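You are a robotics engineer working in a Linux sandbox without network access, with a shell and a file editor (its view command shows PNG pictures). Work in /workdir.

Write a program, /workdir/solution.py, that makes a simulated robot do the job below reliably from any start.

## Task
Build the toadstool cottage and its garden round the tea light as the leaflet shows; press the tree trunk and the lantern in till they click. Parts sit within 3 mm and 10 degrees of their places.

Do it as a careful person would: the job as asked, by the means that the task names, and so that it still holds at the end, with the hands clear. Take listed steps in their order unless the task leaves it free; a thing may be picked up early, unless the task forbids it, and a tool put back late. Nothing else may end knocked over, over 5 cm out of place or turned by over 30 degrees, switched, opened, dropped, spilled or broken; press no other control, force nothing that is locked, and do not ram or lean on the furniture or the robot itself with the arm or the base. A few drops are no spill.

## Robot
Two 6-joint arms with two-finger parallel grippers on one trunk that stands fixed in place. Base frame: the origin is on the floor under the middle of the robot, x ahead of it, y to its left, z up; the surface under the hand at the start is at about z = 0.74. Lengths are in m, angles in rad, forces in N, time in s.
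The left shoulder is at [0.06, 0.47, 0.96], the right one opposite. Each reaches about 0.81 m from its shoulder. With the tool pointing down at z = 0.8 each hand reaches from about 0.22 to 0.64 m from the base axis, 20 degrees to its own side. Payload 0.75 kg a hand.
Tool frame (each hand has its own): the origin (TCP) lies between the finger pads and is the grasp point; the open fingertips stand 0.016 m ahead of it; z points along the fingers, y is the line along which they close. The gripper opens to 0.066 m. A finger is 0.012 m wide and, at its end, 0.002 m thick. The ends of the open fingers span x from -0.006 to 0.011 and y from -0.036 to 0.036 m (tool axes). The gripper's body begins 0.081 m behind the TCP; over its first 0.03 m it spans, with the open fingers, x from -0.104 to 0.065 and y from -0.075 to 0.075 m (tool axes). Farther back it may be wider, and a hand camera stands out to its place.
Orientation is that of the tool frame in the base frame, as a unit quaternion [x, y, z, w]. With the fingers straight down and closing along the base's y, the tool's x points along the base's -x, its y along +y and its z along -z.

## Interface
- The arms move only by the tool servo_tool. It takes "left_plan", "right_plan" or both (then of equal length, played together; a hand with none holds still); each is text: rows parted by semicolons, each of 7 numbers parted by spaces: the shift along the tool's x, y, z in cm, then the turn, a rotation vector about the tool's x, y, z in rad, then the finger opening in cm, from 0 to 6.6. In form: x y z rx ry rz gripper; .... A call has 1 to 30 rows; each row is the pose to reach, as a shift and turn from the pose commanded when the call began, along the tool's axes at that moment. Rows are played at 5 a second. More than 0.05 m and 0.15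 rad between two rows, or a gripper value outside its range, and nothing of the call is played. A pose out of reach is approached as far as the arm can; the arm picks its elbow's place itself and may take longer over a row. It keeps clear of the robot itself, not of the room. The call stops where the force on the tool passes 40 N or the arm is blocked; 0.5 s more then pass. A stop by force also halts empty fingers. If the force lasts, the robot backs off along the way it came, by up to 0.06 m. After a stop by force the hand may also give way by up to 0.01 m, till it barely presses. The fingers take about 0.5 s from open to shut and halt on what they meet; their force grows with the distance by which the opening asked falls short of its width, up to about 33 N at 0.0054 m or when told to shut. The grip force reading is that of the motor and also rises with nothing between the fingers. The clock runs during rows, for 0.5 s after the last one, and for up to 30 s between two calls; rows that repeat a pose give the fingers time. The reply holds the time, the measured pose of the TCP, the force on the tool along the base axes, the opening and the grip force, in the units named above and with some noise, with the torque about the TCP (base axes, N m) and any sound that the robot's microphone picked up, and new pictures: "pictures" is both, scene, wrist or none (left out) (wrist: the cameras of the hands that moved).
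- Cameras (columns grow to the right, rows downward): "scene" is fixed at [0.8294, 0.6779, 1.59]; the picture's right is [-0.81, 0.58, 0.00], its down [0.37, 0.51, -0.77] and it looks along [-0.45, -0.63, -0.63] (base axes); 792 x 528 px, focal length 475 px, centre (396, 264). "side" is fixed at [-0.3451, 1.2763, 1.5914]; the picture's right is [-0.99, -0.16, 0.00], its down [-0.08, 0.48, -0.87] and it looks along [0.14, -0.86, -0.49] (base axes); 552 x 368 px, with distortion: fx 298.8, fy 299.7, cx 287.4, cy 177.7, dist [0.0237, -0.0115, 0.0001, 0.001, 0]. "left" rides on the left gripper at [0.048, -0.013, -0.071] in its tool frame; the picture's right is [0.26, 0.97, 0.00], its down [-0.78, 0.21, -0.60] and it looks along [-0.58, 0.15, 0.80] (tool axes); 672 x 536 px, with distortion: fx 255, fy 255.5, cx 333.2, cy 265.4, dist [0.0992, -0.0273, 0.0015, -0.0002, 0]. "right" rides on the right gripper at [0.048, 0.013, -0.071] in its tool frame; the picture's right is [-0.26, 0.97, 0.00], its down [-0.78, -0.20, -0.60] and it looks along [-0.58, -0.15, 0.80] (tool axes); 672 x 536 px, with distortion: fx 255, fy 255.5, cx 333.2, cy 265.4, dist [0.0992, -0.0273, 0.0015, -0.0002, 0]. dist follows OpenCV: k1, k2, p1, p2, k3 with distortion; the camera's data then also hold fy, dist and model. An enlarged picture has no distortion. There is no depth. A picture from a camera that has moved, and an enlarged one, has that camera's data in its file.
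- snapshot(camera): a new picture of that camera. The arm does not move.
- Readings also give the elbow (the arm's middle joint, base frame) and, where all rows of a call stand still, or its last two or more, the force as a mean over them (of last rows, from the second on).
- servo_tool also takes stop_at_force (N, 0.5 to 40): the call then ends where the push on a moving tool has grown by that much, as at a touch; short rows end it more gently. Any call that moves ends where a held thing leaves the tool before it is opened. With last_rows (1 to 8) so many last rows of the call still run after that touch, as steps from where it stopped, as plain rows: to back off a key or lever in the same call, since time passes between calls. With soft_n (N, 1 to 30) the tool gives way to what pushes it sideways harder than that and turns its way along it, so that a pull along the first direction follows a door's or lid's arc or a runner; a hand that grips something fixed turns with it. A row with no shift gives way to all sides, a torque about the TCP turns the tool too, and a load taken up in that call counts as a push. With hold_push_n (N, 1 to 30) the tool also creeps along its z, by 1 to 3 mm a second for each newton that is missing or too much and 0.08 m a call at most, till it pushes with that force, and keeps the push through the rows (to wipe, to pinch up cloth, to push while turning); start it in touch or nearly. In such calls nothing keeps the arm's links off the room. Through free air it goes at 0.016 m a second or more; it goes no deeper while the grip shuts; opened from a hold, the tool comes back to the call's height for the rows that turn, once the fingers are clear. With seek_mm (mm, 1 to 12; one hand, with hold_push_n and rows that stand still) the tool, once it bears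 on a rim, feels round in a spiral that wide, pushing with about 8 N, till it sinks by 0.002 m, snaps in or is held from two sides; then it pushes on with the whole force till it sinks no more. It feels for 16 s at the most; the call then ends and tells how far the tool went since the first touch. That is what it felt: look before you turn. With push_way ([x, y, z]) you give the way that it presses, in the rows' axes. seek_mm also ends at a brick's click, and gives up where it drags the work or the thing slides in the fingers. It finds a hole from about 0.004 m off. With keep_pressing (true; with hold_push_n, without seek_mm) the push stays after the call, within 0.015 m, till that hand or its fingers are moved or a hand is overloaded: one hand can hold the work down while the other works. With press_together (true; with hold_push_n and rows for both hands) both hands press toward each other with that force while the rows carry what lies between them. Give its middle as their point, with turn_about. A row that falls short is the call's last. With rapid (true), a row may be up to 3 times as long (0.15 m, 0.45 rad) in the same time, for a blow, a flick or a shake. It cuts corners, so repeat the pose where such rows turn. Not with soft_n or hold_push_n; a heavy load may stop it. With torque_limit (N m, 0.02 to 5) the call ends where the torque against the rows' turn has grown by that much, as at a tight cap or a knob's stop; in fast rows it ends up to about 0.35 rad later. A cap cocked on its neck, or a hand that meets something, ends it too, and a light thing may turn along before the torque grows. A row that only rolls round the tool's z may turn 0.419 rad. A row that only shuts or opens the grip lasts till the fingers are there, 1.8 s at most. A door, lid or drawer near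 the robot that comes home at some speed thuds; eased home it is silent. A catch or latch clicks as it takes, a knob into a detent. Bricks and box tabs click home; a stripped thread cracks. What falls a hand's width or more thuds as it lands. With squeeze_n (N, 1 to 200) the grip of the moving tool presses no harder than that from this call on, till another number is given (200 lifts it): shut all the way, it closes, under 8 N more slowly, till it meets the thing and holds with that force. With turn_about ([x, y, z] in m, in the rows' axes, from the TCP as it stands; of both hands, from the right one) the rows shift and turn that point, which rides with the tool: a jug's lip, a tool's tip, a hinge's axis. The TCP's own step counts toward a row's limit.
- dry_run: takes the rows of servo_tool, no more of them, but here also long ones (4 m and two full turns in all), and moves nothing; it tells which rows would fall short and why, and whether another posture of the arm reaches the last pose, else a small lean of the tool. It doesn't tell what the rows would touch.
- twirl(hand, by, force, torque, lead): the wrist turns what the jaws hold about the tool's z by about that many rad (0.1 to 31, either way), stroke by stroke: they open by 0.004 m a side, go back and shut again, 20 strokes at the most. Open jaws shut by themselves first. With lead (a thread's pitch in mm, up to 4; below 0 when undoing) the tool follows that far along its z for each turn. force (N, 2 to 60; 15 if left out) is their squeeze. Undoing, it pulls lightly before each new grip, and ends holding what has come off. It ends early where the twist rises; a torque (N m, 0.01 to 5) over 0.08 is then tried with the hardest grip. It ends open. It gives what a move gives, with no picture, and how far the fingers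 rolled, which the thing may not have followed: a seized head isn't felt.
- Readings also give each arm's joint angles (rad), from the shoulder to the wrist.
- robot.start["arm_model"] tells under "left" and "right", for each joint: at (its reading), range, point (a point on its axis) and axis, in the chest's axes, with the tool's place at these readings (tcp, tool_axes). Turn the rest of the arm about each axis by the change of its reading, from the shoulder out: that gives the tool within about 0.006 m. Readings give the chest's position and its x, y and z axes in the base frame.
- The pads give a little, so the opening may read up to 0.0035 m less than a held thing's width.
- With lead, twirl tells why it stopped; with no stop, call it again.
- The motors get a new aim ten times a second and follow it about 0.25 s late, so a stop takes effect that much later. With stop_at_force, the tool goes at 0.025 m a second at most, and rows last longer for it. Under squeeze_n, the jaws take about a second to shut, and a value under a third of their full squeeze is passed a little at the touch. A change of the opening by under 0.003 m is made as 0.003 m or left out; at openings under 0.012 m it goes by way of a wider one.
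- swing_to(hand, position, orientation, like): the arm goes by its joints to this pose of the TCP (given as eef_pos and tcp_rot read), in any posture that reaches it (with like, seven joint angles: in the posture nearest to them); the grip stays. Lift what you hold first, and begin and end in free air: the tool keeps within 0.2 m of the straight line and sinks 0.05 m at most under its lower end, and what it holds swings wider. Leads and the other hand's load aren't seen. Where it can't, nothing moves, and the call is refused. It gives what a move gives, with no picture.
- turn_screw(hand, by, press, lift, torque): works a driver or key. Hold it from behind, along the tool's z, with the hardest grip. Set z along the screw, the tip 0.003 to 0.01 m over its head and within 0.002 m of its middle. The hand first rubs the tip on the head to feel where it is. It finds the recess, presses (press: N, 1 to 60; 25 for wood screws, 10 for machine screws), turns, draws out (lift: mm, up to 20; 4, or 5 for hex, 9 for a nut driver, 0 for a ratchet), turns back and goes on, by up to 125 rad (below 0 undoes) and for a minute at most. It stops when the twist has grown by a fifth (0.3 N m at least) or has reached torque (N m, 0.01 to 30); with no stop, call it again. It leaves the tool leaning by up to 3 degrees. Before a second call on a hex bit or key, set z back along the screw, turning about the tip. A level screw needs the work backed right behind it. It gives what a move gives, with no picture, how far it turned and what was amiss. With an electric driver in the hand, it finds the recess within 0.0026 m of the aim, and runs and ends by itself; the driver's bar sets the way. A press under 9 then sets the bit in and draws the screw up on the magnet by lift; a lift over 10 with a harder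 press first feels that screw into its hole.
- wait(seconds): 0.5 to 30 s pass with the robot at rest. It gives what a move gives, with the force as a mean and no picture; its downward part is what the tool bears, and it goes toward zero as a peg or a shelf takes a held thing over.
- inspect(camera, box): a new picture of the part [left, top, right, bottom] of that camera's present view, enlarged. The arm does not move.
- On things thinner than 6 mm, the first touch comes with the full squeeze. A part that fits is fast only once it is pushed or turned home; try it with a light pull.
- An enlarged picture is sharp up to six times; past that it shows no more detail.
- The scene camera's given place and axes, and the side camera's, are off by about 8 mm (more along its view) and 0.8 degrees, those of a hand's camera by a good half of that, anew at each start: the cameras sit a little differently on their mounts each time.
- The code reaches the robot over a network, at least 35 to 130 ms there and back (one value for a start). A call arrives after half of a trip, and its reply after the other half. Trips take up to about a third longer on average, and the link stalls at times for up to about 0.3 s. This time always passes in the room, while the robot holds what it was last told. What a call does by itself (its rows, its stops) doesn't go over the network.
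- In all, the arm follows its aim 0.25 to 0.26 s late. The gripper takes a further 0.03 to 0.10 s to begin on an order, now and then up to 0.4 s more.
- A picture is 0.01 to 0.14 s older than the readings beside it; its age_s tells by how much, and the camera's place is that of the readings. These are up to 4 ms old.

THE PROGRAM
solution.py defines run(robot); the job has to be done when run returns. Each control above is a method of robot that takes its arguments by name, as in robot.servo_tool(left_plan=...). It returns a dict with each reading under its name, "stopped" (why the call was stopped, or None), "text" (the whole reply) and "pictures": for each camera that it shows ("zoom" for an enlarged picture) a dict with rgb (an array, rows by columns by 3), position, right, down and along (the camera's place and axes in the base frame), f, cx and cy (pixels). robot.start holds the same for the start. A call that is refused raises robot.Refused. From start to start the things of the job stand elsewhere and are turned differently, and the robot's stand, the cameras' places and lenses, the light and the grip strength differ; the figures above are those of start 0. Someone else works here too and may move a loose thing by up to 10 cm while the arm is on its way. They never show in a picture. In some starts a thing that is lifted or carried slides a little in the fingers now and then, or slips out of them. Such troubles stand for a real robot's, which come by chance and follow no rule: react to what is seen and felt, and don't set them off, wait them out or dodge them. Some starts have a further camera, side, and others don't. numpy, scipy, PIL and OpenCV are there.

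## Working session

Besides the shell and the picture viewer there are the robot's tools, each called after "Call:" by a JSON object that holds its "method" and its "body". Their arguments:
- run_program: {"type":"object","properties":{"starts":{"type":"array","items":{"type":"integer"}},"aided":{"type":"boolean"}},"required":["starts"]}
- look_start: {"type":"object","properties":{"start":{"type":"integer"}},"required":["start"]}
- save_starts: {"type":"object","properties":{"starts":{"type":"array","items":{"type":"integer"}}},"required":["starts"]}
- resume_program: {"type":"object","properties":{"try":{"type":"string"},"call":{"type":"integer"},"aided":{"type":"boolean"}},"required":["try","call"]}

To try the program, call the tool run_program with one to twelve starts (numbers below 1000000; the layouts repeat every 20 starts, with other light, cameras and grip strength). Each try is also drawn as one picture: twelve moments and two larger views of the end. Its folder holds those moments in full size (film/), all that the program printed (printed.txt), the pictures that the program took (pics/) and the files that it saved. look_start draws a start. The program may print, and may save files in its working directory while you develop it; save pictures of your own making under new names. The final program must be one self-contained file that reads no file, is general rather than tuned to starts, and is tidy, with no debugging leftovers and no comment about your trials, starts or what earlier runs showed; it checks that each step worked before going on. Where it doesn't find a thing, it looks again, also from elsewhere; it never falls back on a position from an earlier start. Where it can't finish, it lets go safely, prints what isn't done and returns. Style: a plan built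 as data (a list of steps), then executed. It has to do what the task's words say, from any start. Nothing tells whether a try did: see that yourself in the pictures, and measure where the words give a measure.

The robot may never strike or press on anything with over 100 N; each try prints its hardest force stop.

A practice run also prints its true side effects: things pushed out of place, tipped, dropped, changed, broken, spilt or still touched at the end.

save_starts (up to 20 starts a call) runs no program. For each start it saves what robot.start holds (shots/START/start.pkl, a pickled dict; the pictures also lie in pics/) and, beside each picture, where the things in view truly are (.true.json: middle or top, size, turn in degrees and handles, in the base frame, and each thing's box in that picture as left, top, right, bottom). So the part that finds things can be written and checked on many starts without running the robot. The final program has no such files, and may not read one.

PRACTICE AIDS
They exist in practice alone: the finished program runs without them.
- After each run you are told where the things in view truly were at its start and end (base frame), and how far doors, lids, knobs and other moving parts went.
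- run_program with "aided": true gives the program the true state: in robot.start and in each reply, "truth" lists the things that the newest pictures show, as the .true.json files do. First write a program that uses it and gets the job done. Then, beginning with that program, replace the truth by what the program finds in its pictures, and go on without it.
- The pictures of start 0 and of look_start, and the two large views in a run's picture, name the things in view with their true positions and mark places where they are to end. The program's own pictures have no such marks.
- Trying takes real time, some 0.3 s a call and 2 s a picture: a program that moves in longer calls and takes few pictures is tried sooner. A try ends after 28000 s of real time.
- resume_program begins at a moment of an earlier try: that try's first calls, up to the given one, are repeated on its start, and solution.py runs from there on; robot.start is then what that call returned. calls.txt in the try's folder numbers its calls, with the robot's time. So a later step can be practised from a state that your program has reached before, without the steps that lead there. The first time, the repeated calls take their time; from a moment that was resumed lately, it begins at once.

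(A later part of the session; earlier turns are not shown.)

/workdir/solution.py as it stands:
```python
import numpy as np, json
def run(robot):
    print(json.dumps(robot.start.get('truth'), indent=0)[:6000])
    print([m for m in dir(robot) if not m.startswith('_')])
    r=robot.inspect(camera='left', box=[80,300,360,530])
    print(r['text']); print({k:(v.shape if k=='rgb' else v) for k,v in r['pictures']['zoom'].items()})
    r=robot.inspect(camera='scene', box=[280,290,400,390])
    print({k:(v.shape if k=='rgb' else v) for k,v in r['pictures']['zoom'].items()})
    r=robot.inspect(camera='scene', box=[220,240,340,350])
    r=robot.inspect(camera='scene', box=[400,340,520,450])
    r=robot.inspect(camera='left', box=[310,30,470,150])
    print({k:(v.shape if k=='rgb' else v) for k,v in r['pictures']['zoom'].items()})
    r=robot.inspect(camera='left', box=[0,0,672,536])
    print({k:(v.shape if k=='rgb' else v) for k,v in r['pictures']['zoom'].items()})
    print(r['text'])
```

View /workdir/runs/003_start0/film.png

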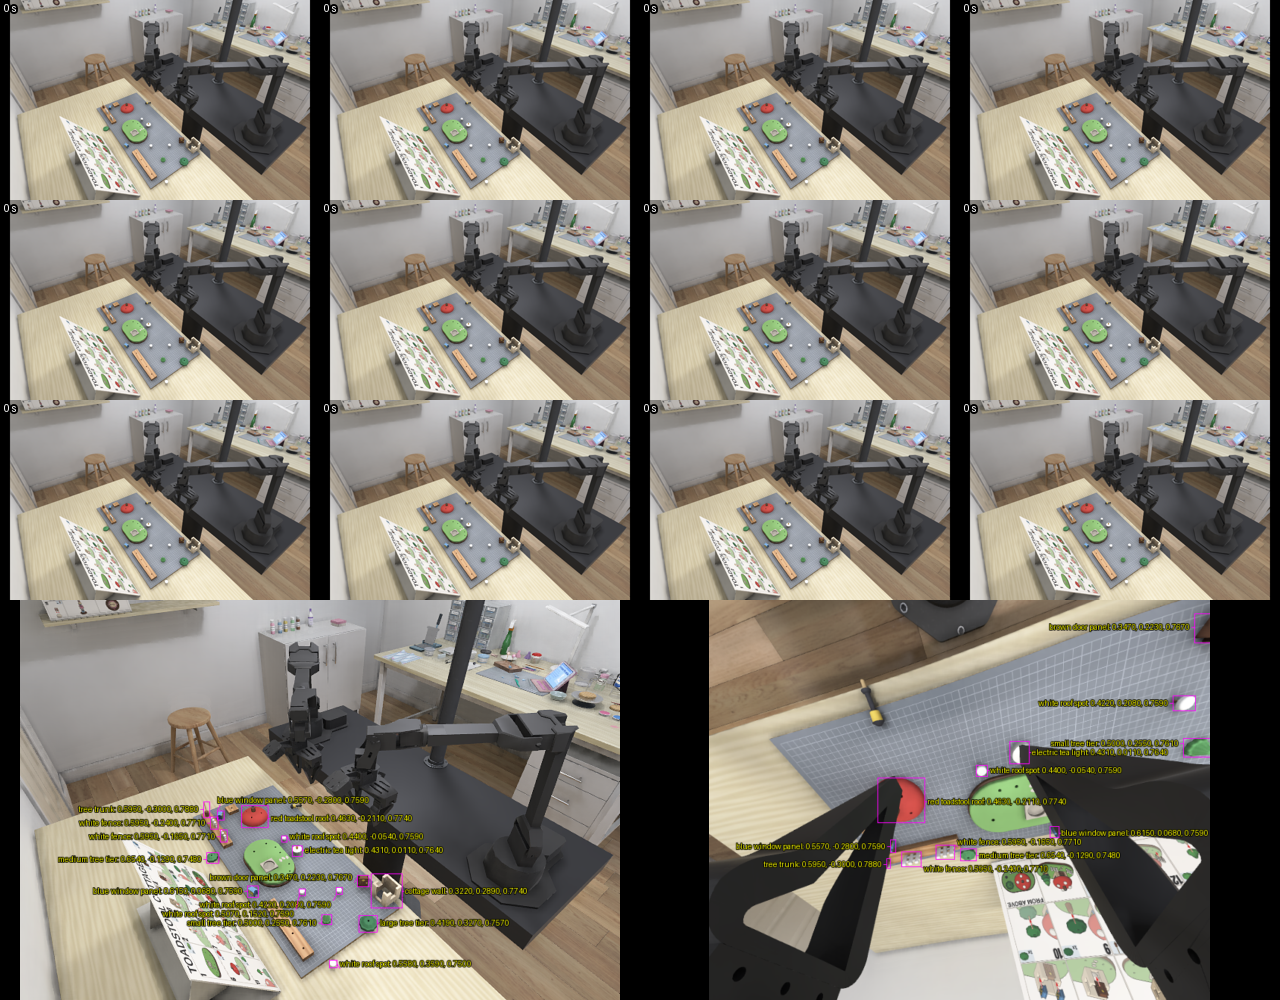

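```bash
cd /workdir; python3 -c "
import cv2
p='runs/003_start0/pics/'
a=cv2.rotate(cv2.imread(p+'001_zoom.png'),cv2.ROTATE_180); cv2.imwrite('/tmp/a.png',cv2.resize(a,None,fx=1.6,fy=1.6,interpolation=cv2.INTER_CUBIC))
import numpy as np
ims=[cv2.imread(p+f'00{i}_zoom.png') for i in (2,3,4,5)]
ims=[cv2.resize(i,(792,528)) for i in ims]
cv2.imwrite('/tmp/b.png',np.vstack([np.hstack(ims[:2]),np.hstack(ims[2:])]))
"
```

```text
(no output)
```

View /tmp/a.png

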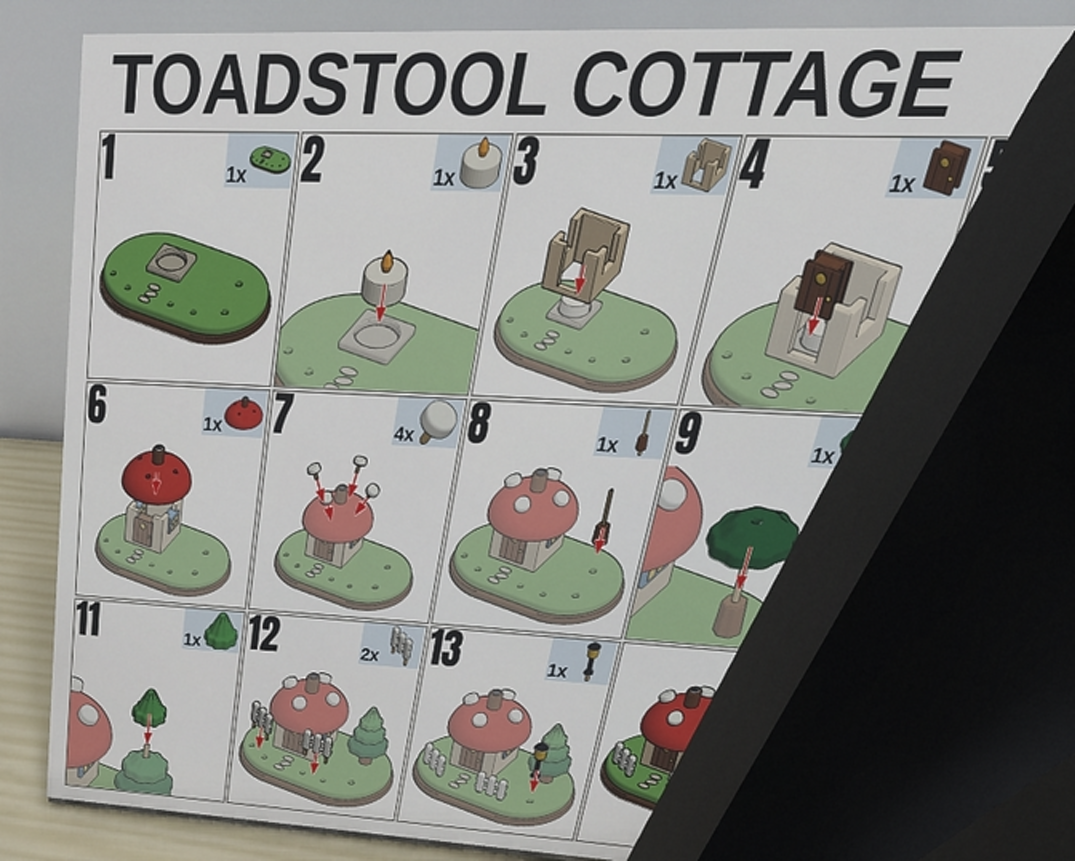

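View /tmp/b.png

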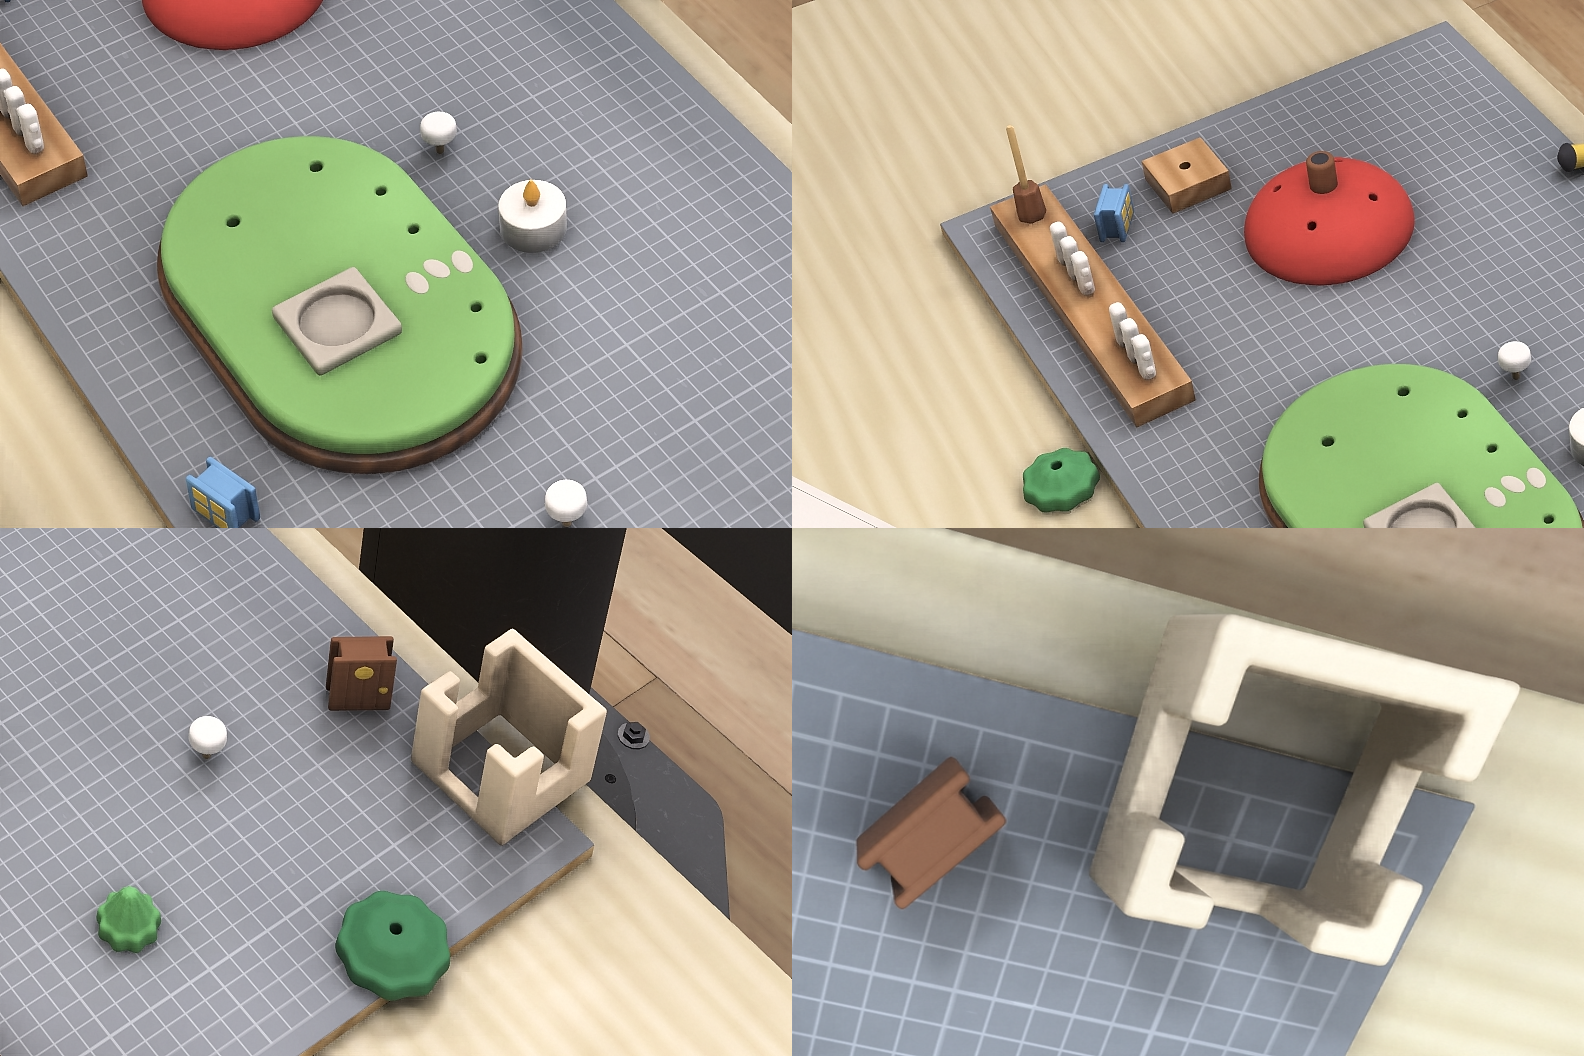

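```bash
cd /workdir; mkdir -p dev; cat > dev/mont.py <<'EOF'
import pickle, cv2, numpy as np, json
def topdown(p, x0=0.2,x1=0.75,y0=-0.52,y1=0.48,res=0.002,z=0.752):
    xs=np.arange(x1,x0,-res); ys=np.arange(y1,y0,-res)
    X,Y=np.meshgrid(xs,ys,indexing='ij')
    P=np.stack([X,Y,np.full_like(X,z)],-1)-p['position']
    d=P@p['along']
    u=P@p['right']/d*p['f']+p['cx']; v=P@p['down']/d*p['f']+p['cy']
    return cv2.remap(p['rgb'],u.astype('f4'),v.astype('f4'),cv2.INTER_CUBIC)
ims=[]
for s in range(20):
    d=pickle.load(open(f'shots/{s}/start.pkl','rb'))
    p=d['pictures']['scene']
    print(s,p['position'],p['f'],list(d['pictures']),p['rgb'].shape, d['pictures']['left']['f'], d['pictures']['left']['rgb'].shape, np.round(d['arm_model']['left']['point'][1],3), d['chest position'])
    im=topdown(p)[:,:,::-1].copy()
    cv2.putText(im,str(s),(5,20),0,0.7,(0,0,255),2)
    ims.append(im)
cv2.imwrite('/tmp/a.png',np.vstack([np.hstack(ims[i*4:i*4+4]) for i in range(5)]))
EOF
python3 dev/mont.py
```

```text
0 [0.8294 0.6779 1.59  ] 475.4 ['scene', 'right', 'left', 'side'] (528, 792, 3) 255.0 (536, 672, 3) [0.06 0.47 0.  ] [0.0001, -0.0002, 0.96]
1 [0.5313 0.9401 1.3018] 593.0 ['scene', 'right', 'left', 'side'] (528, 792, 3) 255.0 (536, 672, 3) [0.06 0.47 0.  ] [0.0002, -0.0, 0.9599]
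2 [0.7621 1.0537 1.243 ] 700.5 ['scene', 'right', 'left', 'side'] (528, 792, 3) 255.0 (536, 672, 3) [0.06 0.47 0.  ] [-0.0002, -0.0001, 0.96]
3 [0.533  1.0755 1.4371] 617.3 ['scene', 'right', 'left', 'side'] (528, 792, 3) 255.0 (536, 672, 3) [0.06 0.47 0.  ] [0.0001, -0.0001, 0.96]
4 [0.9373 1.1051 1.6303] 725.3 ['scene', 'right', 'left', 'side'] (528, 792, 3) 255.0 (536, 672, 3) [0.06 0.47 0.  ] [0.0, -0.0, 0.96]
5 [0.6194 1.0676 1.2381] 612.5 ['scene', 'right', 'left', 'side'] (528, 792, 3) 255.0 (536, 672, 3) [0.06 0.47 0.  ] [0.0002, -0.0001, 0.96]
6 [0.7385 0.8783 1.3913] 725.3 ['scene', 'right', 'left', 'side'] (528, 792, 3) 255.0 (536, 672, 3) [0.06 0.47 0.  ] [-0.0, 0.0, 0.9599]
7 [0.5691 0.9933 1.3355] 661.0 ['scene', 'right', 'left', 'side'] (528, 792, 3) 255.0 (536, 672, 3) [0.06 0.47 0.  ] [-0.0, -0.0001, 0.9599]
8 [0.4883 0.952  1.6044] 611.8 ['scene', 'right', 'left', 'side'] (528, 792, 3) 255.0 (536, 672, 3) [0.06 0.47 0.  ] [-0.0, -0.0, 0.96]
9 [0.5762 1.0014 1.4554] 636.3 ['scene', 'right', 'left', 'side'] (528, 792, 3) 255.0 (536, 672, 3) [0.06 0.47 0.  ] [-0.0001, 0.0, 0.96]
10 [0.6332 1.0047 1.2226] 665.8 ['scene', 'right', 'left', 'side'] (528, 792, 3) 255.0 (536, 672, 3) [0.06 0.47 0.  ] [-0.0, 0.0, 0.96]
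11 [0.891  0.6527 1.2996] 600.2 ['scene', 'right', 'left', 'side'] (528, 792, 3) 255.0 (536, 672, 3) [0.06 0.47 0.  ] [-0.0, 0.0, 0.96]
12 [0.854  0.7107 1.4931] 505.5 ['scene', 'right', 'left', 'side'] (528, 792, 3) 255.0 (536, 672, 3) [0.06 0.47 0.  ] [-0.0001, -0.0002, 0.96]
13 [0.5986 0.9748 1.3616] 642.3 ['scene', 'right', 'left', 'side'] (528, 792, 3) 255.0 (536, 672, 3) [0.06 0.47 0.  ] [0.0002, 0.0002, 0.9601]
14 [0.6981 0.8707 1.3351] 690.2 ['scene', 'right', 'left', 'side'] (528, 792, 3) 255.0 (536, 672, 3) [0.06 0.47 0.  ] [0.0001, 0.0001, 0.9601]
15 [0.9106 0.8185 1.2264] 725.3 ['scene', 'right', 'left', 'side'] (528, 792, 3) 255.0 (536, 672, 3) [0.06 0.47 0.  ] [-0.0, 0.0, 0.96]
16 [0.4645 1.2329 1.2007] 626.9 ['scene', 'right', 'left', 'side'] (528, 792, 3) 255.0 (536, 672, 3) [0.06 0.47 0.  ] [-0.0, -0.0001, 0.9599]
17 [0.9114 0.8137 1.1879] 725.3 ['scene', 'right', 'left', 'side'] (528, 792, 3) 255.0 (536, 672, 3) [0.06 0.47 0.  ] [0.0001, -0.0002, 0.96]
18 [0.555  0.9705 1.4086] 634.5 ['scene', 'right', 'left', 'side'] (528, 792, 3) 255.0 (536, 672, 3) [0.06 0.47 0.  ] [-0.0, 0.0, 0.96]
19 [0.6357 1.0663 1.3009] 656.3 ['scene', 'right', 'left', 'side'] (528, 792, 3) 255.0 (536, 672, 3) [0.06 0.47 0.  ] [0.0001, 0.0, 0.9602]
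```

View /tmp/a.png

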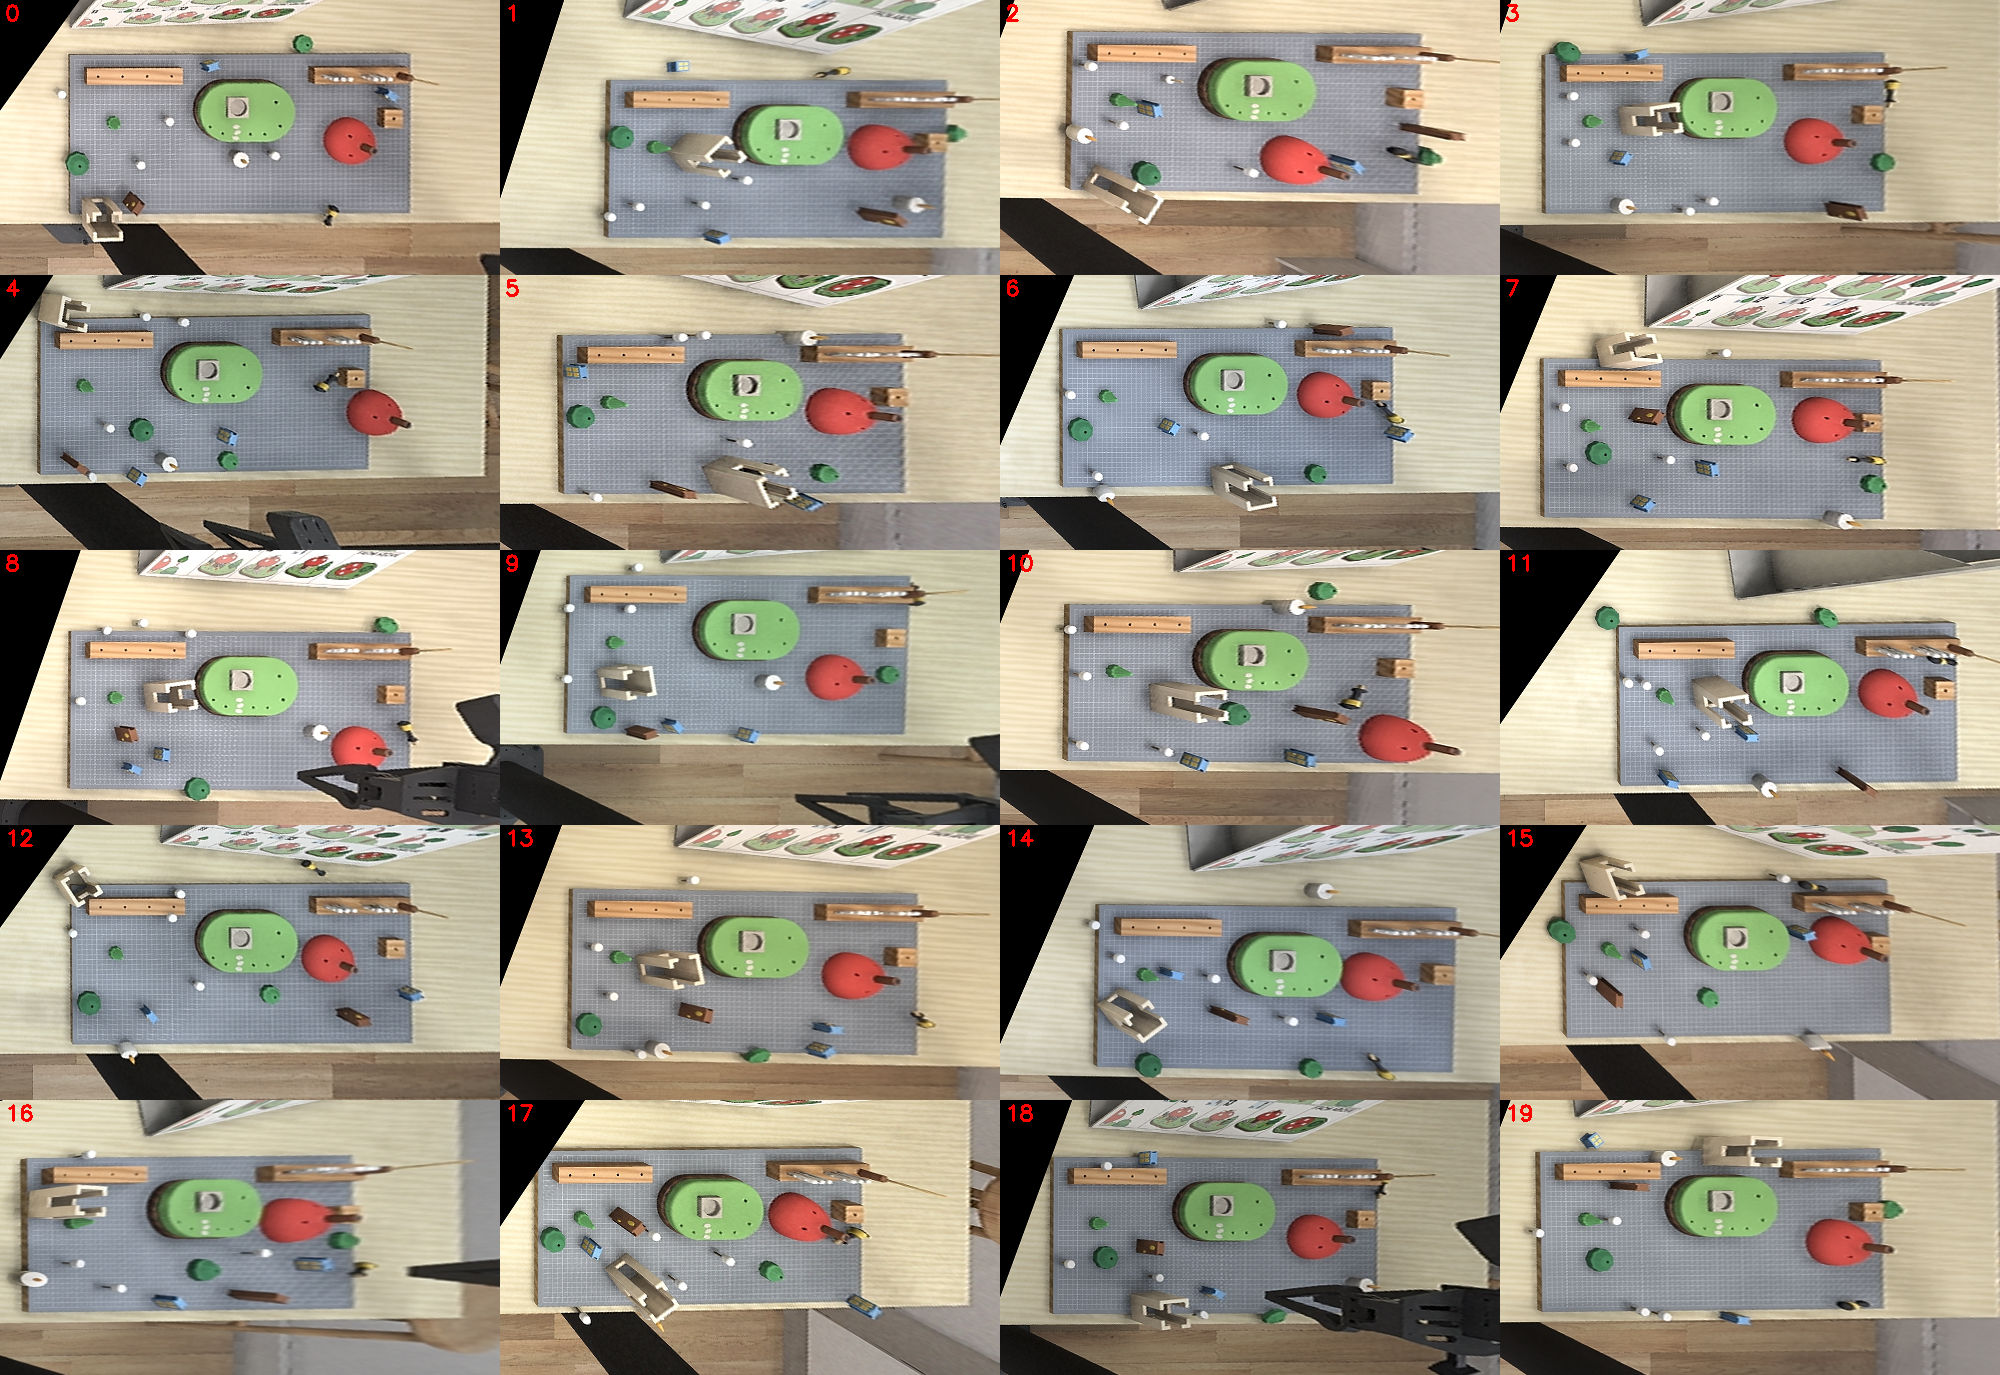

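```bash
cd /workdir; cat > dev/x_common.py <<'EOF'
import numpy as np, pickle, time, json
from scipy.spatial.transform import Rotation as Rot
def rotv(v): return Rot.from_rotvec(v).as_matrix()
def logr(R): return Rot.from_matrix(R).as_rotvec()
def pose(R,p):
    T=np.eye(4); T[:3,:3]=R; T[:3,3]=p; return T
def inv(T): return pose(T[:3,:3].T,-T[:3,:3].T@T[:3,3])
DOWN=np.diag([-1.,1,-1])
def tool_R(az,tilt,roll=0):
    return rotv([0,0,az])@rotv([0,-tilt,0])@DOWN@rotv([0,0,roll])
class Logged:
    def __init__(s,robot):
        s.robot=robot; s.start=robot.start; s.Refused=robot.Refused; s.f=open('log.pkl','wb'); s.n=0; s.put('start',{},robot.start,0)
    def put(s,name,kw,r,dt):
        d={k:v for k,v in r.items() if k!='pictures'}
        d['pictures']={c:{a:b for a,b in p.items() if a!='rgb'} for c,p in (r.get('pictures') or {}).items()}
        pickle.dump((s.n,name,kw,d,dt),s.f); s.f.flush(); s.n+=1
    def __getattr__(s,name):
        def call(**kw):
            t=time.time(); r=getattr(s.robot,name)(**kw); s.put(name,kw,r,time.time()-t); return r
        return call
class H:
    def __init__(s,robot,side):
        s.r=robot; s.side=side; s.take(robot.start); s.cmd=s.T.copy(); s.open=0.066
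    def take(s,r):
        s.T=pose(Rot.from_quat(r[s.side+'_tcp_rot']).as_matrix(),r[s.side+'_eef_pos']); s.q=np.array(r[s.side+'_joint angles']); s.last=r
    def rows(s,Ts,opens=None,**kw):
        txt=[]
        for i,T in enumerate(Ts):
            D=inv(s.cmd)@T
            txt.append(' '.join(f'{v:.4f}' for v in [*(D[:3,3]*100),*logr(D[:3,:3]),100*(s.open if opens is None else opens[i])]))
        r=s.r.servo_tool(**{s.side+'_plan':'; '.join(txt)},**kw); s.cmd=Ts[-1].copy(); s.take(r)
        if opens is not None: s.open=opens[-1]
        return r
    def line(s,T,step=0.03,astep=0.12,hold=0,**kw):
        D=inv(s.cmd)@T; w=logr(D[:3,:3])
        n=int(max(1,np.ceil(np.linalg.norm(D[:3,3])/step),np.ceil(np.linalg.norm(w)/astep)))
        Ts=[s.cmd@pose(rotv(w*k/n),D[:3,3]*k/n) for k in range(1,n+1)]+[T]*hold
        while len(Ts)>30:
            s.rows(Ts[:30]); Ts=Ts[30:]
        return s.rows(Ts,**kw)
    def err(s):
        return np.round((s.T[:3,3]-s.cmd[:3,3])*1000,1), np.round(np.degrees(logr(s.T[:3,:3]@s.cmd[:3,:3].T)),2)
EOF
cat > /tmp/exp.py <<'EOF'
def run(robot):
    robot=Logged(robot)
    L=H(robot,'left'); R=H(robot,'right')
    r=R.line(pose(tool_R(0.3,0),[0.33,-0.3,1.0])); print(r['text']); print(R.err())
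    print(robot.dry_run(left_plan='0 -30 20 0 0 0 6.6')['text'])
    T=pose(tool_R(-0.8,0.45),[0.47,0.04,0.87])
    r=L.line(T,pictures='both'); print(L.err(),r['stopped'])
    r=robot.wait(seconds=1); L.take(r); print('wait',L.err()); print(r['text'])
    for ax in range(3):
        for d in [1,2,3,4,5,6,8,10,9,8,7,6,5,4,2,0]:
            T2=T.copy(); T2[ax,3]+=d*0.001
            r=L.rows([T2]); print(ax,d,np.round((L.T[:3,3]-T[:3,3])*1000,1),L.err()[1],L.q,r['left_ft_force'],r['clock'])
    r=robot.swing_to(hand='left',position=list(T[:3,3]),orientation=list(Rot.from_matrix(T[:3,:3]).as_quat())); L.take(r); print('swing',L.err(),r['text'])
    r=robot.inspect(camera='left',box=[0,0,672,536])
    for o in (0.066,0.04,0.02,0.0):
        L.rows([T,T],opens=[o,o],pictures='wrist'); print(o,L.last['left_opening'])
        robot.inspect(camera='left',box=[200,100,470,320])
    robot.inspect(camera='scene',box=[250,150,520,330])
EOF
cat dev/x_common.py /tmp/exp.py > solution.py
```

```text
(no output)
```

Call:
{"method": "run_program", "body": {"starts": [0]}}

```text
start 0: the program ran to its end; ended at 48 s after 63 calls; force stops 0; side effects: none; picture: runs/004_start0/film.png
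truly, at the start (base frame, m): electric tea light middle [0.431, 0.011, 0.764], turned -13.0 degrees; cottage wall middle [0.322, 0.289, 0.774], turned 92.0 degrees; brown door panel middle [0.347, 0.223, 0.767], turned 145.0 degrees; blue window panel middle [0.615, 0.068, 0.759], turned 107.0 degrees; blue window panel middle [0.557, -0.28, 0.759], turned -125.0 degrees; red toadstool roof middle [0.463, -0.211, 0.774], turned -133.0 degrees; white roof spot middle [0.558, 0.359, 0.75], turned 164.0 degrees; white roof spot middle [0.422, 0.208, 0.759], turned -104.0 degrees; white roof spot middle [0.44, -0.054, 0.759], turned 47.0 degrees; white roof spot middle [0.507, 0.152, 0.759], turned 63.0 degrees; large tree tier middle [0.419, 0.327, 0.757], turned -116.0 degrees; medium tree tier middle [0.654, -0.129, 0.748], turned 79.0 degrees; small tree tier middle [0.5, 0.255, 0.761], turned -90.0 degrees; white fence middle [0.595, -0.165, 0.771], turned -90.0 degrees; white fence middle [0.595, -0.24, 0.771], turned -90.0 degrees; tree trunk middle [0.595, -0.3, 0.788], turned -90.0 degrees
truly, at the end (base frame, m): electric tea light middle [0.431, 0.011, 0.764], turned -13.0 degrees; cottage wall middle [0.322, 0.289, 0.774], turned 92.0 degrees; brown door panel middle [0.347, 0.223, 0.767], turned 145.0 degrees; blue window panel middle [0.615, 0.068, 0.759], turned 107.0 degrees; blue window panel middle [0.557, -0.28, 0.759], turned -125.0 degrees; red toadstool roof middle [0.463, -0.211, 0.774], turned -133.0 degrees; white roof spot middle [0.558, 0.359, 0.75], turned 164.0 degrees; white roof spot middle [0.422, 0.208, 0.759], turned -104.0 degrees; white roof spot middle [0.44, -0.054, 0.759], turned 47.0 degrees; white roof spot middle [0.507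, 0.152, 0.759], turned 63.0 degrees; large tree tier middle [0.419, 0.327, 0.757], turned -116.0 degrees; medium tree tier middle [0.654, -0.129, 0.748], turned 79.0 degrees; small tree tier middle [0.5, 0.255, 0.761], turned -90.0 degrees; white fence middle [0.595, -0.165, 0.771], turned -90.0 degrees; white fence middle [0.595, -0.24, 0.771], turned -90.0 degrees; tree trunk middle [0.595, -0.3, 0.788], turned -90.0 degrees
, -0.4] 31.4
2 2 [ 0.4  2.8 -1.8] [0.47 0.26 0.04] [ 0.808  0.653  0.     1.306 -0.007  0.744  0.012] [-3.4, 2.7, -0.2] 32.1
2 3 [ 0.2  2.7 -1.7] [0.49 0.37 0.14] [ 0.808  0.653  0.     1.306 -0.009  0.745  0.014] [-1.4, 2.4, -0.5] 32.9
2 4 [ 0.1  2.7 -1.7] [0.51 0.36 0.03] [ 0.808  0.653  0.     1.304 -0.009  0.747  0.014] [-0.4, 1.2, -0.4] 33.7
2 5 [-0.2  2.9 -1.7] [0.56 0.46 0.02] [ 0.808  0.653  0.     1.304 -0.009  0.749  0.014] [-1.0, 1.0, -1.1] 34.4
2 6 [-0.1  2.9 -1.6] [0.56 0.46 0.02] [ 0.808  0.653  0.     1.304 -0.009  0.749  0.014] [0.4, 1.4, -0.9] 35.2
2 8 [-0.2  2.9 -0.4] [0.76 0.65 0.07] [ 0.808  0.653  0.     1.299 -0.009  0.759  0.014] [-1.7, 1.7, -1.8] 35.9
2 10 [-0.4  3.1  0. ] [0.9  0.71 0.08] [ 0.808  0.653  0.     1.297 -0.009  0.763  0.014] [-1.0, 1.1, -1.2] 36.7
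2 9 [-0.3  3.   0.4] [0.9  0.71 0.08] [ 0.808  0.653  0.     1.297 -0.009  0.764  0.014] [-0.6, 0.4, -1.4] 37.5
2 8 [-0.2  2.9  0.6] [0.9  0.71 0.08] [ 0.808  0.653  0.     1.295 -0.009  0.763  0.014] [0.4, -0.4, -0.4] 38.2
2 7 [0.1 2.7 0.9] [0.76 0.65 0.07] [ 0.808  0.651  0.     1.295 -0.009  0.761  0.014] [0.0, 0.8, -0.7] 39.0
2 6 [0.2 2.1 1.1] [0.56 0.46 0.02] [ 0.808  0.651  0.     1.295 -0.009  0.759  0.014] [1.7, -1.1, 0.0] 39.7
2 5 [0.4 1.8 1.3] [0.51 0.36 0.03] [ 0.808  0.651  0.     1.295 -0.009  0.756  0.014] [-0.1, 0.3, -0.2] 40.5
2 4 [0.8 1.4 1.7] [0.45 0.27 0.15] [ 0.808  0.651  0.     1.295 -0.009  0.754  0.014] [0.5, -0.7, 0.5] 41.2
2 2 [1.2 1.  1.9] [0.26 0.11 0.14] [ 0.808  0.651  0.     1.297 -0.009  0.749  0.014] [1.2, -0.1, 0.5] 42.0
2 0 [1.6 0.6 2. ] [ 0.06 -0.08  0.09] [ 0.808  0.651  0.     1.297 -0.009  0.744  0.014] [1.6, -0.9, 0.7] 42.8
swing (array([ 0.4,  2.1, -3.9]), array([0.45, 0.27, 0.15])) clock: 43.5
left_eef_pos: [0.4704, 0.0421, 0.8661]
left_tcp_rot: [0.379, 0.899, -0.084, 0.202]
left_ft_force: [1.1, 0.6, 1.7]
left_ft_torque: [-0.02, -0.06, -0.05]
left_opening: 0.0661
left_gripper_force: 0.1
left_joint angles: [0.808, 0.656, 0.0, 1.306, -0.01, 0.738, 0.017]
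left_elbow: [0.219, 0.303, 1.1611]
right_eef_pos: [0.3286, -0.2992, 1.0]
right_tcp_rot: [-0.147, 0.989, 0.002, -0.002]
right_ft_force: [0.0, -0.4, 0.1]
right_ft_torque: [-0.01, 0.0, 0.01]
right_opening: 0.0661
right_gripper_force: 0.0
right_joint angles: [0.564, -0.112, 0.0, 1.901, 0.005, 1.354, 0.267]
right_elbow: [0.0819, -0.4559, 1.2652]
chest position: [0.0001, -0.0002, 0.96]
chest axes: [[1.0, 0.0, 0.0], [0.0, 1.0, 0.0], [0.0, 0.0, 1.0]]
0.066 0.0661
0.04 0.04
0.02 0.0199
0.0 0.0
```

```bash
cd /workdir; grep -v '^\(left_\|right_\|chest\|clock\)' runs/004_start0/printed.txt | cut -c1-170 | head -45; ls runs/004_start0 runs/004_start0/pics | tr '\n' ' '; python3 -c "
import pickle
f=open('runs/004_start0/log.pkl','rb')
try:
    while 1:
        n,name,kw,d,dt=pickle.load(f)
        if n<6 or n>54: print(n,name,round(dt,2),list(d['pictures']))
except EOFError: pass
"
```

```text
right joints allow a turn about the tool's z of: [2.793, -3.316]
(array([ 1.2,  2.9, -1. ]), array([ 0.21,  0.15, -0.39]))
left hand would fall short: row 1 (row 1: joint 2 at its end (1 is at the shoulder); short by 0.037 m and 0.0 rad; no clear posture reaches the last pose from here; it do
(array([-0.9,  3.3, -1.5]), array([0.64, 0.21, 0.34])) None
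wait (array([-0.3,  1.9, -1. ]), array([0.19, 0.01, 0.25]))
0 1 [-0.4  1.7 -1. ] [ 0.2  -0.02  0.11] [ 0.81   0.649  0.     1.311 -0.012  0.737  0.017] [-2.4, 2.2, 0.0] 7.0
0 2 [ 0.5  0.7 -0.2] [ 0.18 -0.13  0.02] [ 0.81   0.651  0.     1.304 -0.01   0.738  0.016] [-4.5, 3.3, 0.9] 7.8
0 3 [ 1.4 -0.3 -0.6] [ 0.25 -0.04 -0.1 ] [ 0.81   0.656  0.     1.297 -0.01   0.74   0.014] [-3.9, 3.8, -0.1] 8.5
0 4 [ 2.2 -0.5  0. ] [ 0.25 -0.04 -0.1 ] [ 0.81   0.658  0.     1.292 -0.009  0.744  0.012] [-3.5, 4.0, -0.2] 9.3
0 5 [ 3.  -0.7  0.1] [ 0.25 -0.04 -0.1 ] [ 0.808  0.661  0.     1.286 -0.009  0.747  0.01 ] [-5.5, 3.8, -0.3] 10.1
0 6 [4.1 0.4 0. ] [ 0.25 -0.04 -0.1 ] [ 0.805  0.661  0.     1.283 -0.007  0.749  0.005] [-4.5, 3.6, 0.0] 10.8
0 8 [6.9 0.4 0.5] [ 0.25 -0.04 -0.1 ] [ 0.801  0.667  0.     1.274 -0.005  0.754  0.002] [-4.1, 3.6, -0.4] 11.6
0 10 [ 8.1 -0.4  0.6] [ 0.24 -0.06 -0.14] [ 0.801  0.672  0.     1.264 -0.003  0.759  0.   ] [-4.2, 4.8, -0.1] 12.3
0 9 [ 8.2 -0.5  0.6] [ 0.21 -0.14 -0.09] [ 0.801  0.672  0.     1.262 -0.003  0.759  0.   ] [-1.3, 2.1, -0.1] 13.1
0 8 [ 8.2 -0.4  0.6] [ 0.21 -0.14 -0.09] [ 0.801  0.672  0.     1.262 -0.003  0.759  0.   ] [-1.4, 1.6, 0.9] 13.9
0 7 [ 8.2 -0.4  0.5] [ 0.21 -0.14 -0.09] [ 0.801  0.672  0.     1.264 -0.003  0.759  0.   ] [1.1, -0.9, 0.9] 14.6
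0 6 [ 7.6 -0.2 -0.6] [ 0.29  0.06 -0.11] [ 0.801  0.672  0.     1.267 -0.003  0.757  0.   ] [2.6, -2.4, 0.9] 15.4
0 5 [ 7.1  0.8 -2. ] [ 0.31  0.17 -0.01] [ 0.801  0.672  0.     1.272 -0.003  0.756  0.002] [2.6, -1.9, 0.7] 16.1
0 4 [ 6.5  0.2 -2.4] [0.3  0.21 0.13] [ 0.803  0.672  0.     1.272 -0.003  0.754  0.005] [2.2, -2.1, 0.7] 16.9
0 2 [ 4.4  0.5 -4.5] [0.56 0.46 0.02] [ 0.805  0.672  0.     1.279 -0.005  0.754  0.007] [4.3, -3.0, 0.0] 17.7
0 0 [ 2.4  1.1 -7.1] [0.71 0.55 0.08] [ 0.806  0.672  0.     1.288 -0.007  0.749  0.01 ] [3.9, -2.9, 0.0] 18.4
1 1 [  1.1   2.8 -10.3] [0.9  0.71 0.08] [ 0.806  0.672  0.     1.299 -0.007  0.744  0.01 ] [4.9, -4.4, -1.0] 19.2
1 2 [  0.4   3.2 -11.3] [0.95 0.81 0.07] [ 0.806  0.672  0.     1.302 -0.007  0.74   0.01 ] [4.5, -4.3, -1.2] 19.9
1 3 [ -0.5   4.1 -13. ] [1.09 0.87 0.09] [ 0.806  0.67   0.     1.307 -0.007  0.738  0.01 ] [5.3, -5.1, -1.9] 20.7
1 4 [ -0.5   4.1 -13.4] [1.09 0.87 0.09] [ 0.806  0.67   0.     1.311 -0.007  0.737  0.01 ] [5.2, -4.6, -1.5] 21.5
1 5 [ -1.    5.  -13.4] [ 1.18  0.95 -0.13] [ 0.806  0.668  0.     1.314 -0.007  0.735  0.007] [5.7, -5.4, -1.9] 22.2
1 6 [ -1.6   5.5 -13.5] [ 1.18  0.95 -0.13] [ 0.806  0.667  0.     1.318 -0.007  0.733  0.007] [4.2, -4.1, -1.9] 23.0
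1 8 [ -1.    7.5 -13.4] [ 1.18  0.95 -0.13] [ 0.803  0.663  0.     1.325 -0.005  0.731  0.003] [5.0, -5.3, -1.3] 23.7
1 10 [ -1.2  10.5 -12.9] [ 1.18  0.95 -0.13] [ 0.799  0.654  0.     1.339 -0.003  0.726 -0.002] [5.0, -5.6, -1.1] 24.5
1 9 [ -1.1  10.6 -12.8] [ 1.18  0.95 -0.13] [ 0.799  0.653  0.     1.339 -0.003  0.724 -0.002] [3.7, -4.2, -2.0] 25.3
1 8 [ -1.1  10.6 -12.6] [ 1.14  0.85 -0.12] [ 0.799  0.653  0.     1.339 -0.003  0.724 -0.002] [1.0, -0.8, -1.6] 26.0
1 7 [ -1.   10.5 -12.3] [ 1.14  0.85 -0.12] [ 0.799  0.653  0.     1.339 -0.003  0.724 -0.002] [0.5, -0.7, -1.9] 26.8
1 6 [ -0.4   9.4 -10.7] [ 0.93  0.7  -0.02] [ 0.799  0.653  0.     1.335 -0.003  0.726  0.   ] [-1.2, 0.6, -1.2] 27.5
1 5 [ 0.   9.  -9.5] [ 0.88  0.6  -0.01] [ 0.799  0.653  0.     1.332 -0.003  0.728  0.   ] [-1.4, 1.3, -1.8] 28.4
1 4 [ 0.2  7.  -7.5] [0.71 0.55 0.08] [ 0.801  0.653  0.     1.325 -0.003  0.73   0.003] [-2.7, 2.3, -1.4] 29.1
1 2 [ 0.7  4.8 -4.6] [0.51 0.36 0.03] [ 0.805  0.653  0.     1.316 -0.005  0.735  0.007] [-2.4, 3.2, 0.0] 29.9
1 0 [ 0.8  2.8 -2.2] [0.3  0.21 0.13] [ 0.806  0.653  0.     1.307 -0.007  0.738  0.01 ] [-3.2, 4.0, -0.6] 30.6
2 1 [ 0.7  2.6 -1.7] [0.3  0.21 0.13] [ 0.808  0.653  0.     1.306 -0.007  0.74   0.012] [-3.2, 3.4, -0.4] 31.4
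2 2 [ 0.4  2.8 -1.8] [0.47 0.26 0.04] [ 0.808  0.653  0.     1.306 -0.007  0.744  0.012] [-3.4, 2.7, -0.2] 32.1
2 3 [ 0.2  2.7 -1.7] [0.49 0.37 0.14] [ 0.808  0.653  0.     1.306 -0.009  0.745  0.014] [-1.4, 2.4, -0.5] 32.9
2 4 [ 0.1  2.7 -1.7] [0.51 0.36 0.03] [ 0.808  0.653  0.     1.304 -0.009  0.747  0.014] [-0.4, 1.2, -0.4] 33.7
2 5 [-0.2  2.9 -1.7] [0.56 0.46 0.02] [ 0.808  0.653  0.     1.304 -0.009  0.749  0.014] [-1.0, 1.0, -1.1] 34.4
2 6 [-0.1  2.9 -1.6] [0.56 0.46 0.02] [ 0.808  0.653  0.     1.304 -0.009  0.749  0.014] [0.4, 1.4, -0.9] 35.2
2 8 [-0.2  2.9 -0.4] [0.76 0.65 0.07] [ 0.808  0.653  0.     1.299 -0.009  0.759  0.014] [-1.7, 1.7, -1.8] 35.9
2 10 [-0.4  3.1  0. ] [0.9  0.71 0.08] [ 0.808  0.653  0.     1.297 -0.009  0.763  0.014] [-1.0, 1.1, -1.2] 36.7
runs/004_start0: calls.txt film film.png log.pkl pics printed.txt solution.py  runs/004_start0/pics: 000_left.json 000_left.png 000_right.json 000_right.png 000_scene.json 000_scene.png 000_side.json 000_side.png 003_left.json 003_left.png 003_scene.json 003_scene.png 061_zoom.json 061_zoom.png 062_left.json 062_left.png 063_zoom.json 063_zoom.png 064_left.json 064_left.png 065_zoom.json 065_zoom.png 066_left.json 066_left.png 068_zoom.json 068_zoom.png 069_left.json 069_left.png 070_zoom.json 070_zoom.png 071_zoom.json 071_zoom.png 0 start 0 ['scene', 'right', 'left', 'side']
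1 servo_tool 1.14 []
2 dry_run 0.09 []
3 servo_tool 2.12 ['scene', 'left']
4 wait 0.78 []
5 servo_tool 0.42 []
55 servo_tool 0.97 ['left']
56 inspect 0.43 ['zoom']
57 servo_tool 0.97 ['left']
58 inspect 0.42 ['zoom']
59 servo_tool 1.01 ['left']
60 inspect 0.43 ['zoom']
61 servo_tool 0.98 ['left']
62 inspect 0.41 ['zoom']
63 inspect 0.41 ['zoom']
```

```bash
cd /workdir; cat > dev/tile.py <<'EOF'
import sys,cv2,numpy as np
def tile(ims,cols,w=None,out='/tmp/a.png'):
    ims=[cv2.imread(i) if isinstance(i,str) else i for i in ims]
    if w: ims=[cv2.resize(i,(w,int(i.shape[0]*w/i.shape[1])),interpolation=cv2.INTER_AREA if i.shape[1]>w else cv2.INTER_CUBIC) for i in ims]
    H=max(i.shape[0] for i in ims); W=max(i.shape[1] for i in ims)
    rows=(len(ims)+cols-1)//cols
    o=np.zeros((H*rows,W*cols,3),'u1')
    for k,i in enumerate(ims): o[k//cols*H:k//cols*H+i.shape[0],k%cols*W:k%cols*W+i.shape[1]]=i
    cv2.imwrite(out,o)
if __name__=='__main__':
    tile(sys.argv[3:],int(sys.argv[1]),int(sys.argv[2]) or None)
EOF
cd runs/004_start0/pics; python3 ../../../dev/tile.py 3 600 062_left.png 066_left.png 069_left.png 063_zoom.png 068_zoom.png 071_zoom.png
```

```text
(no output)
```

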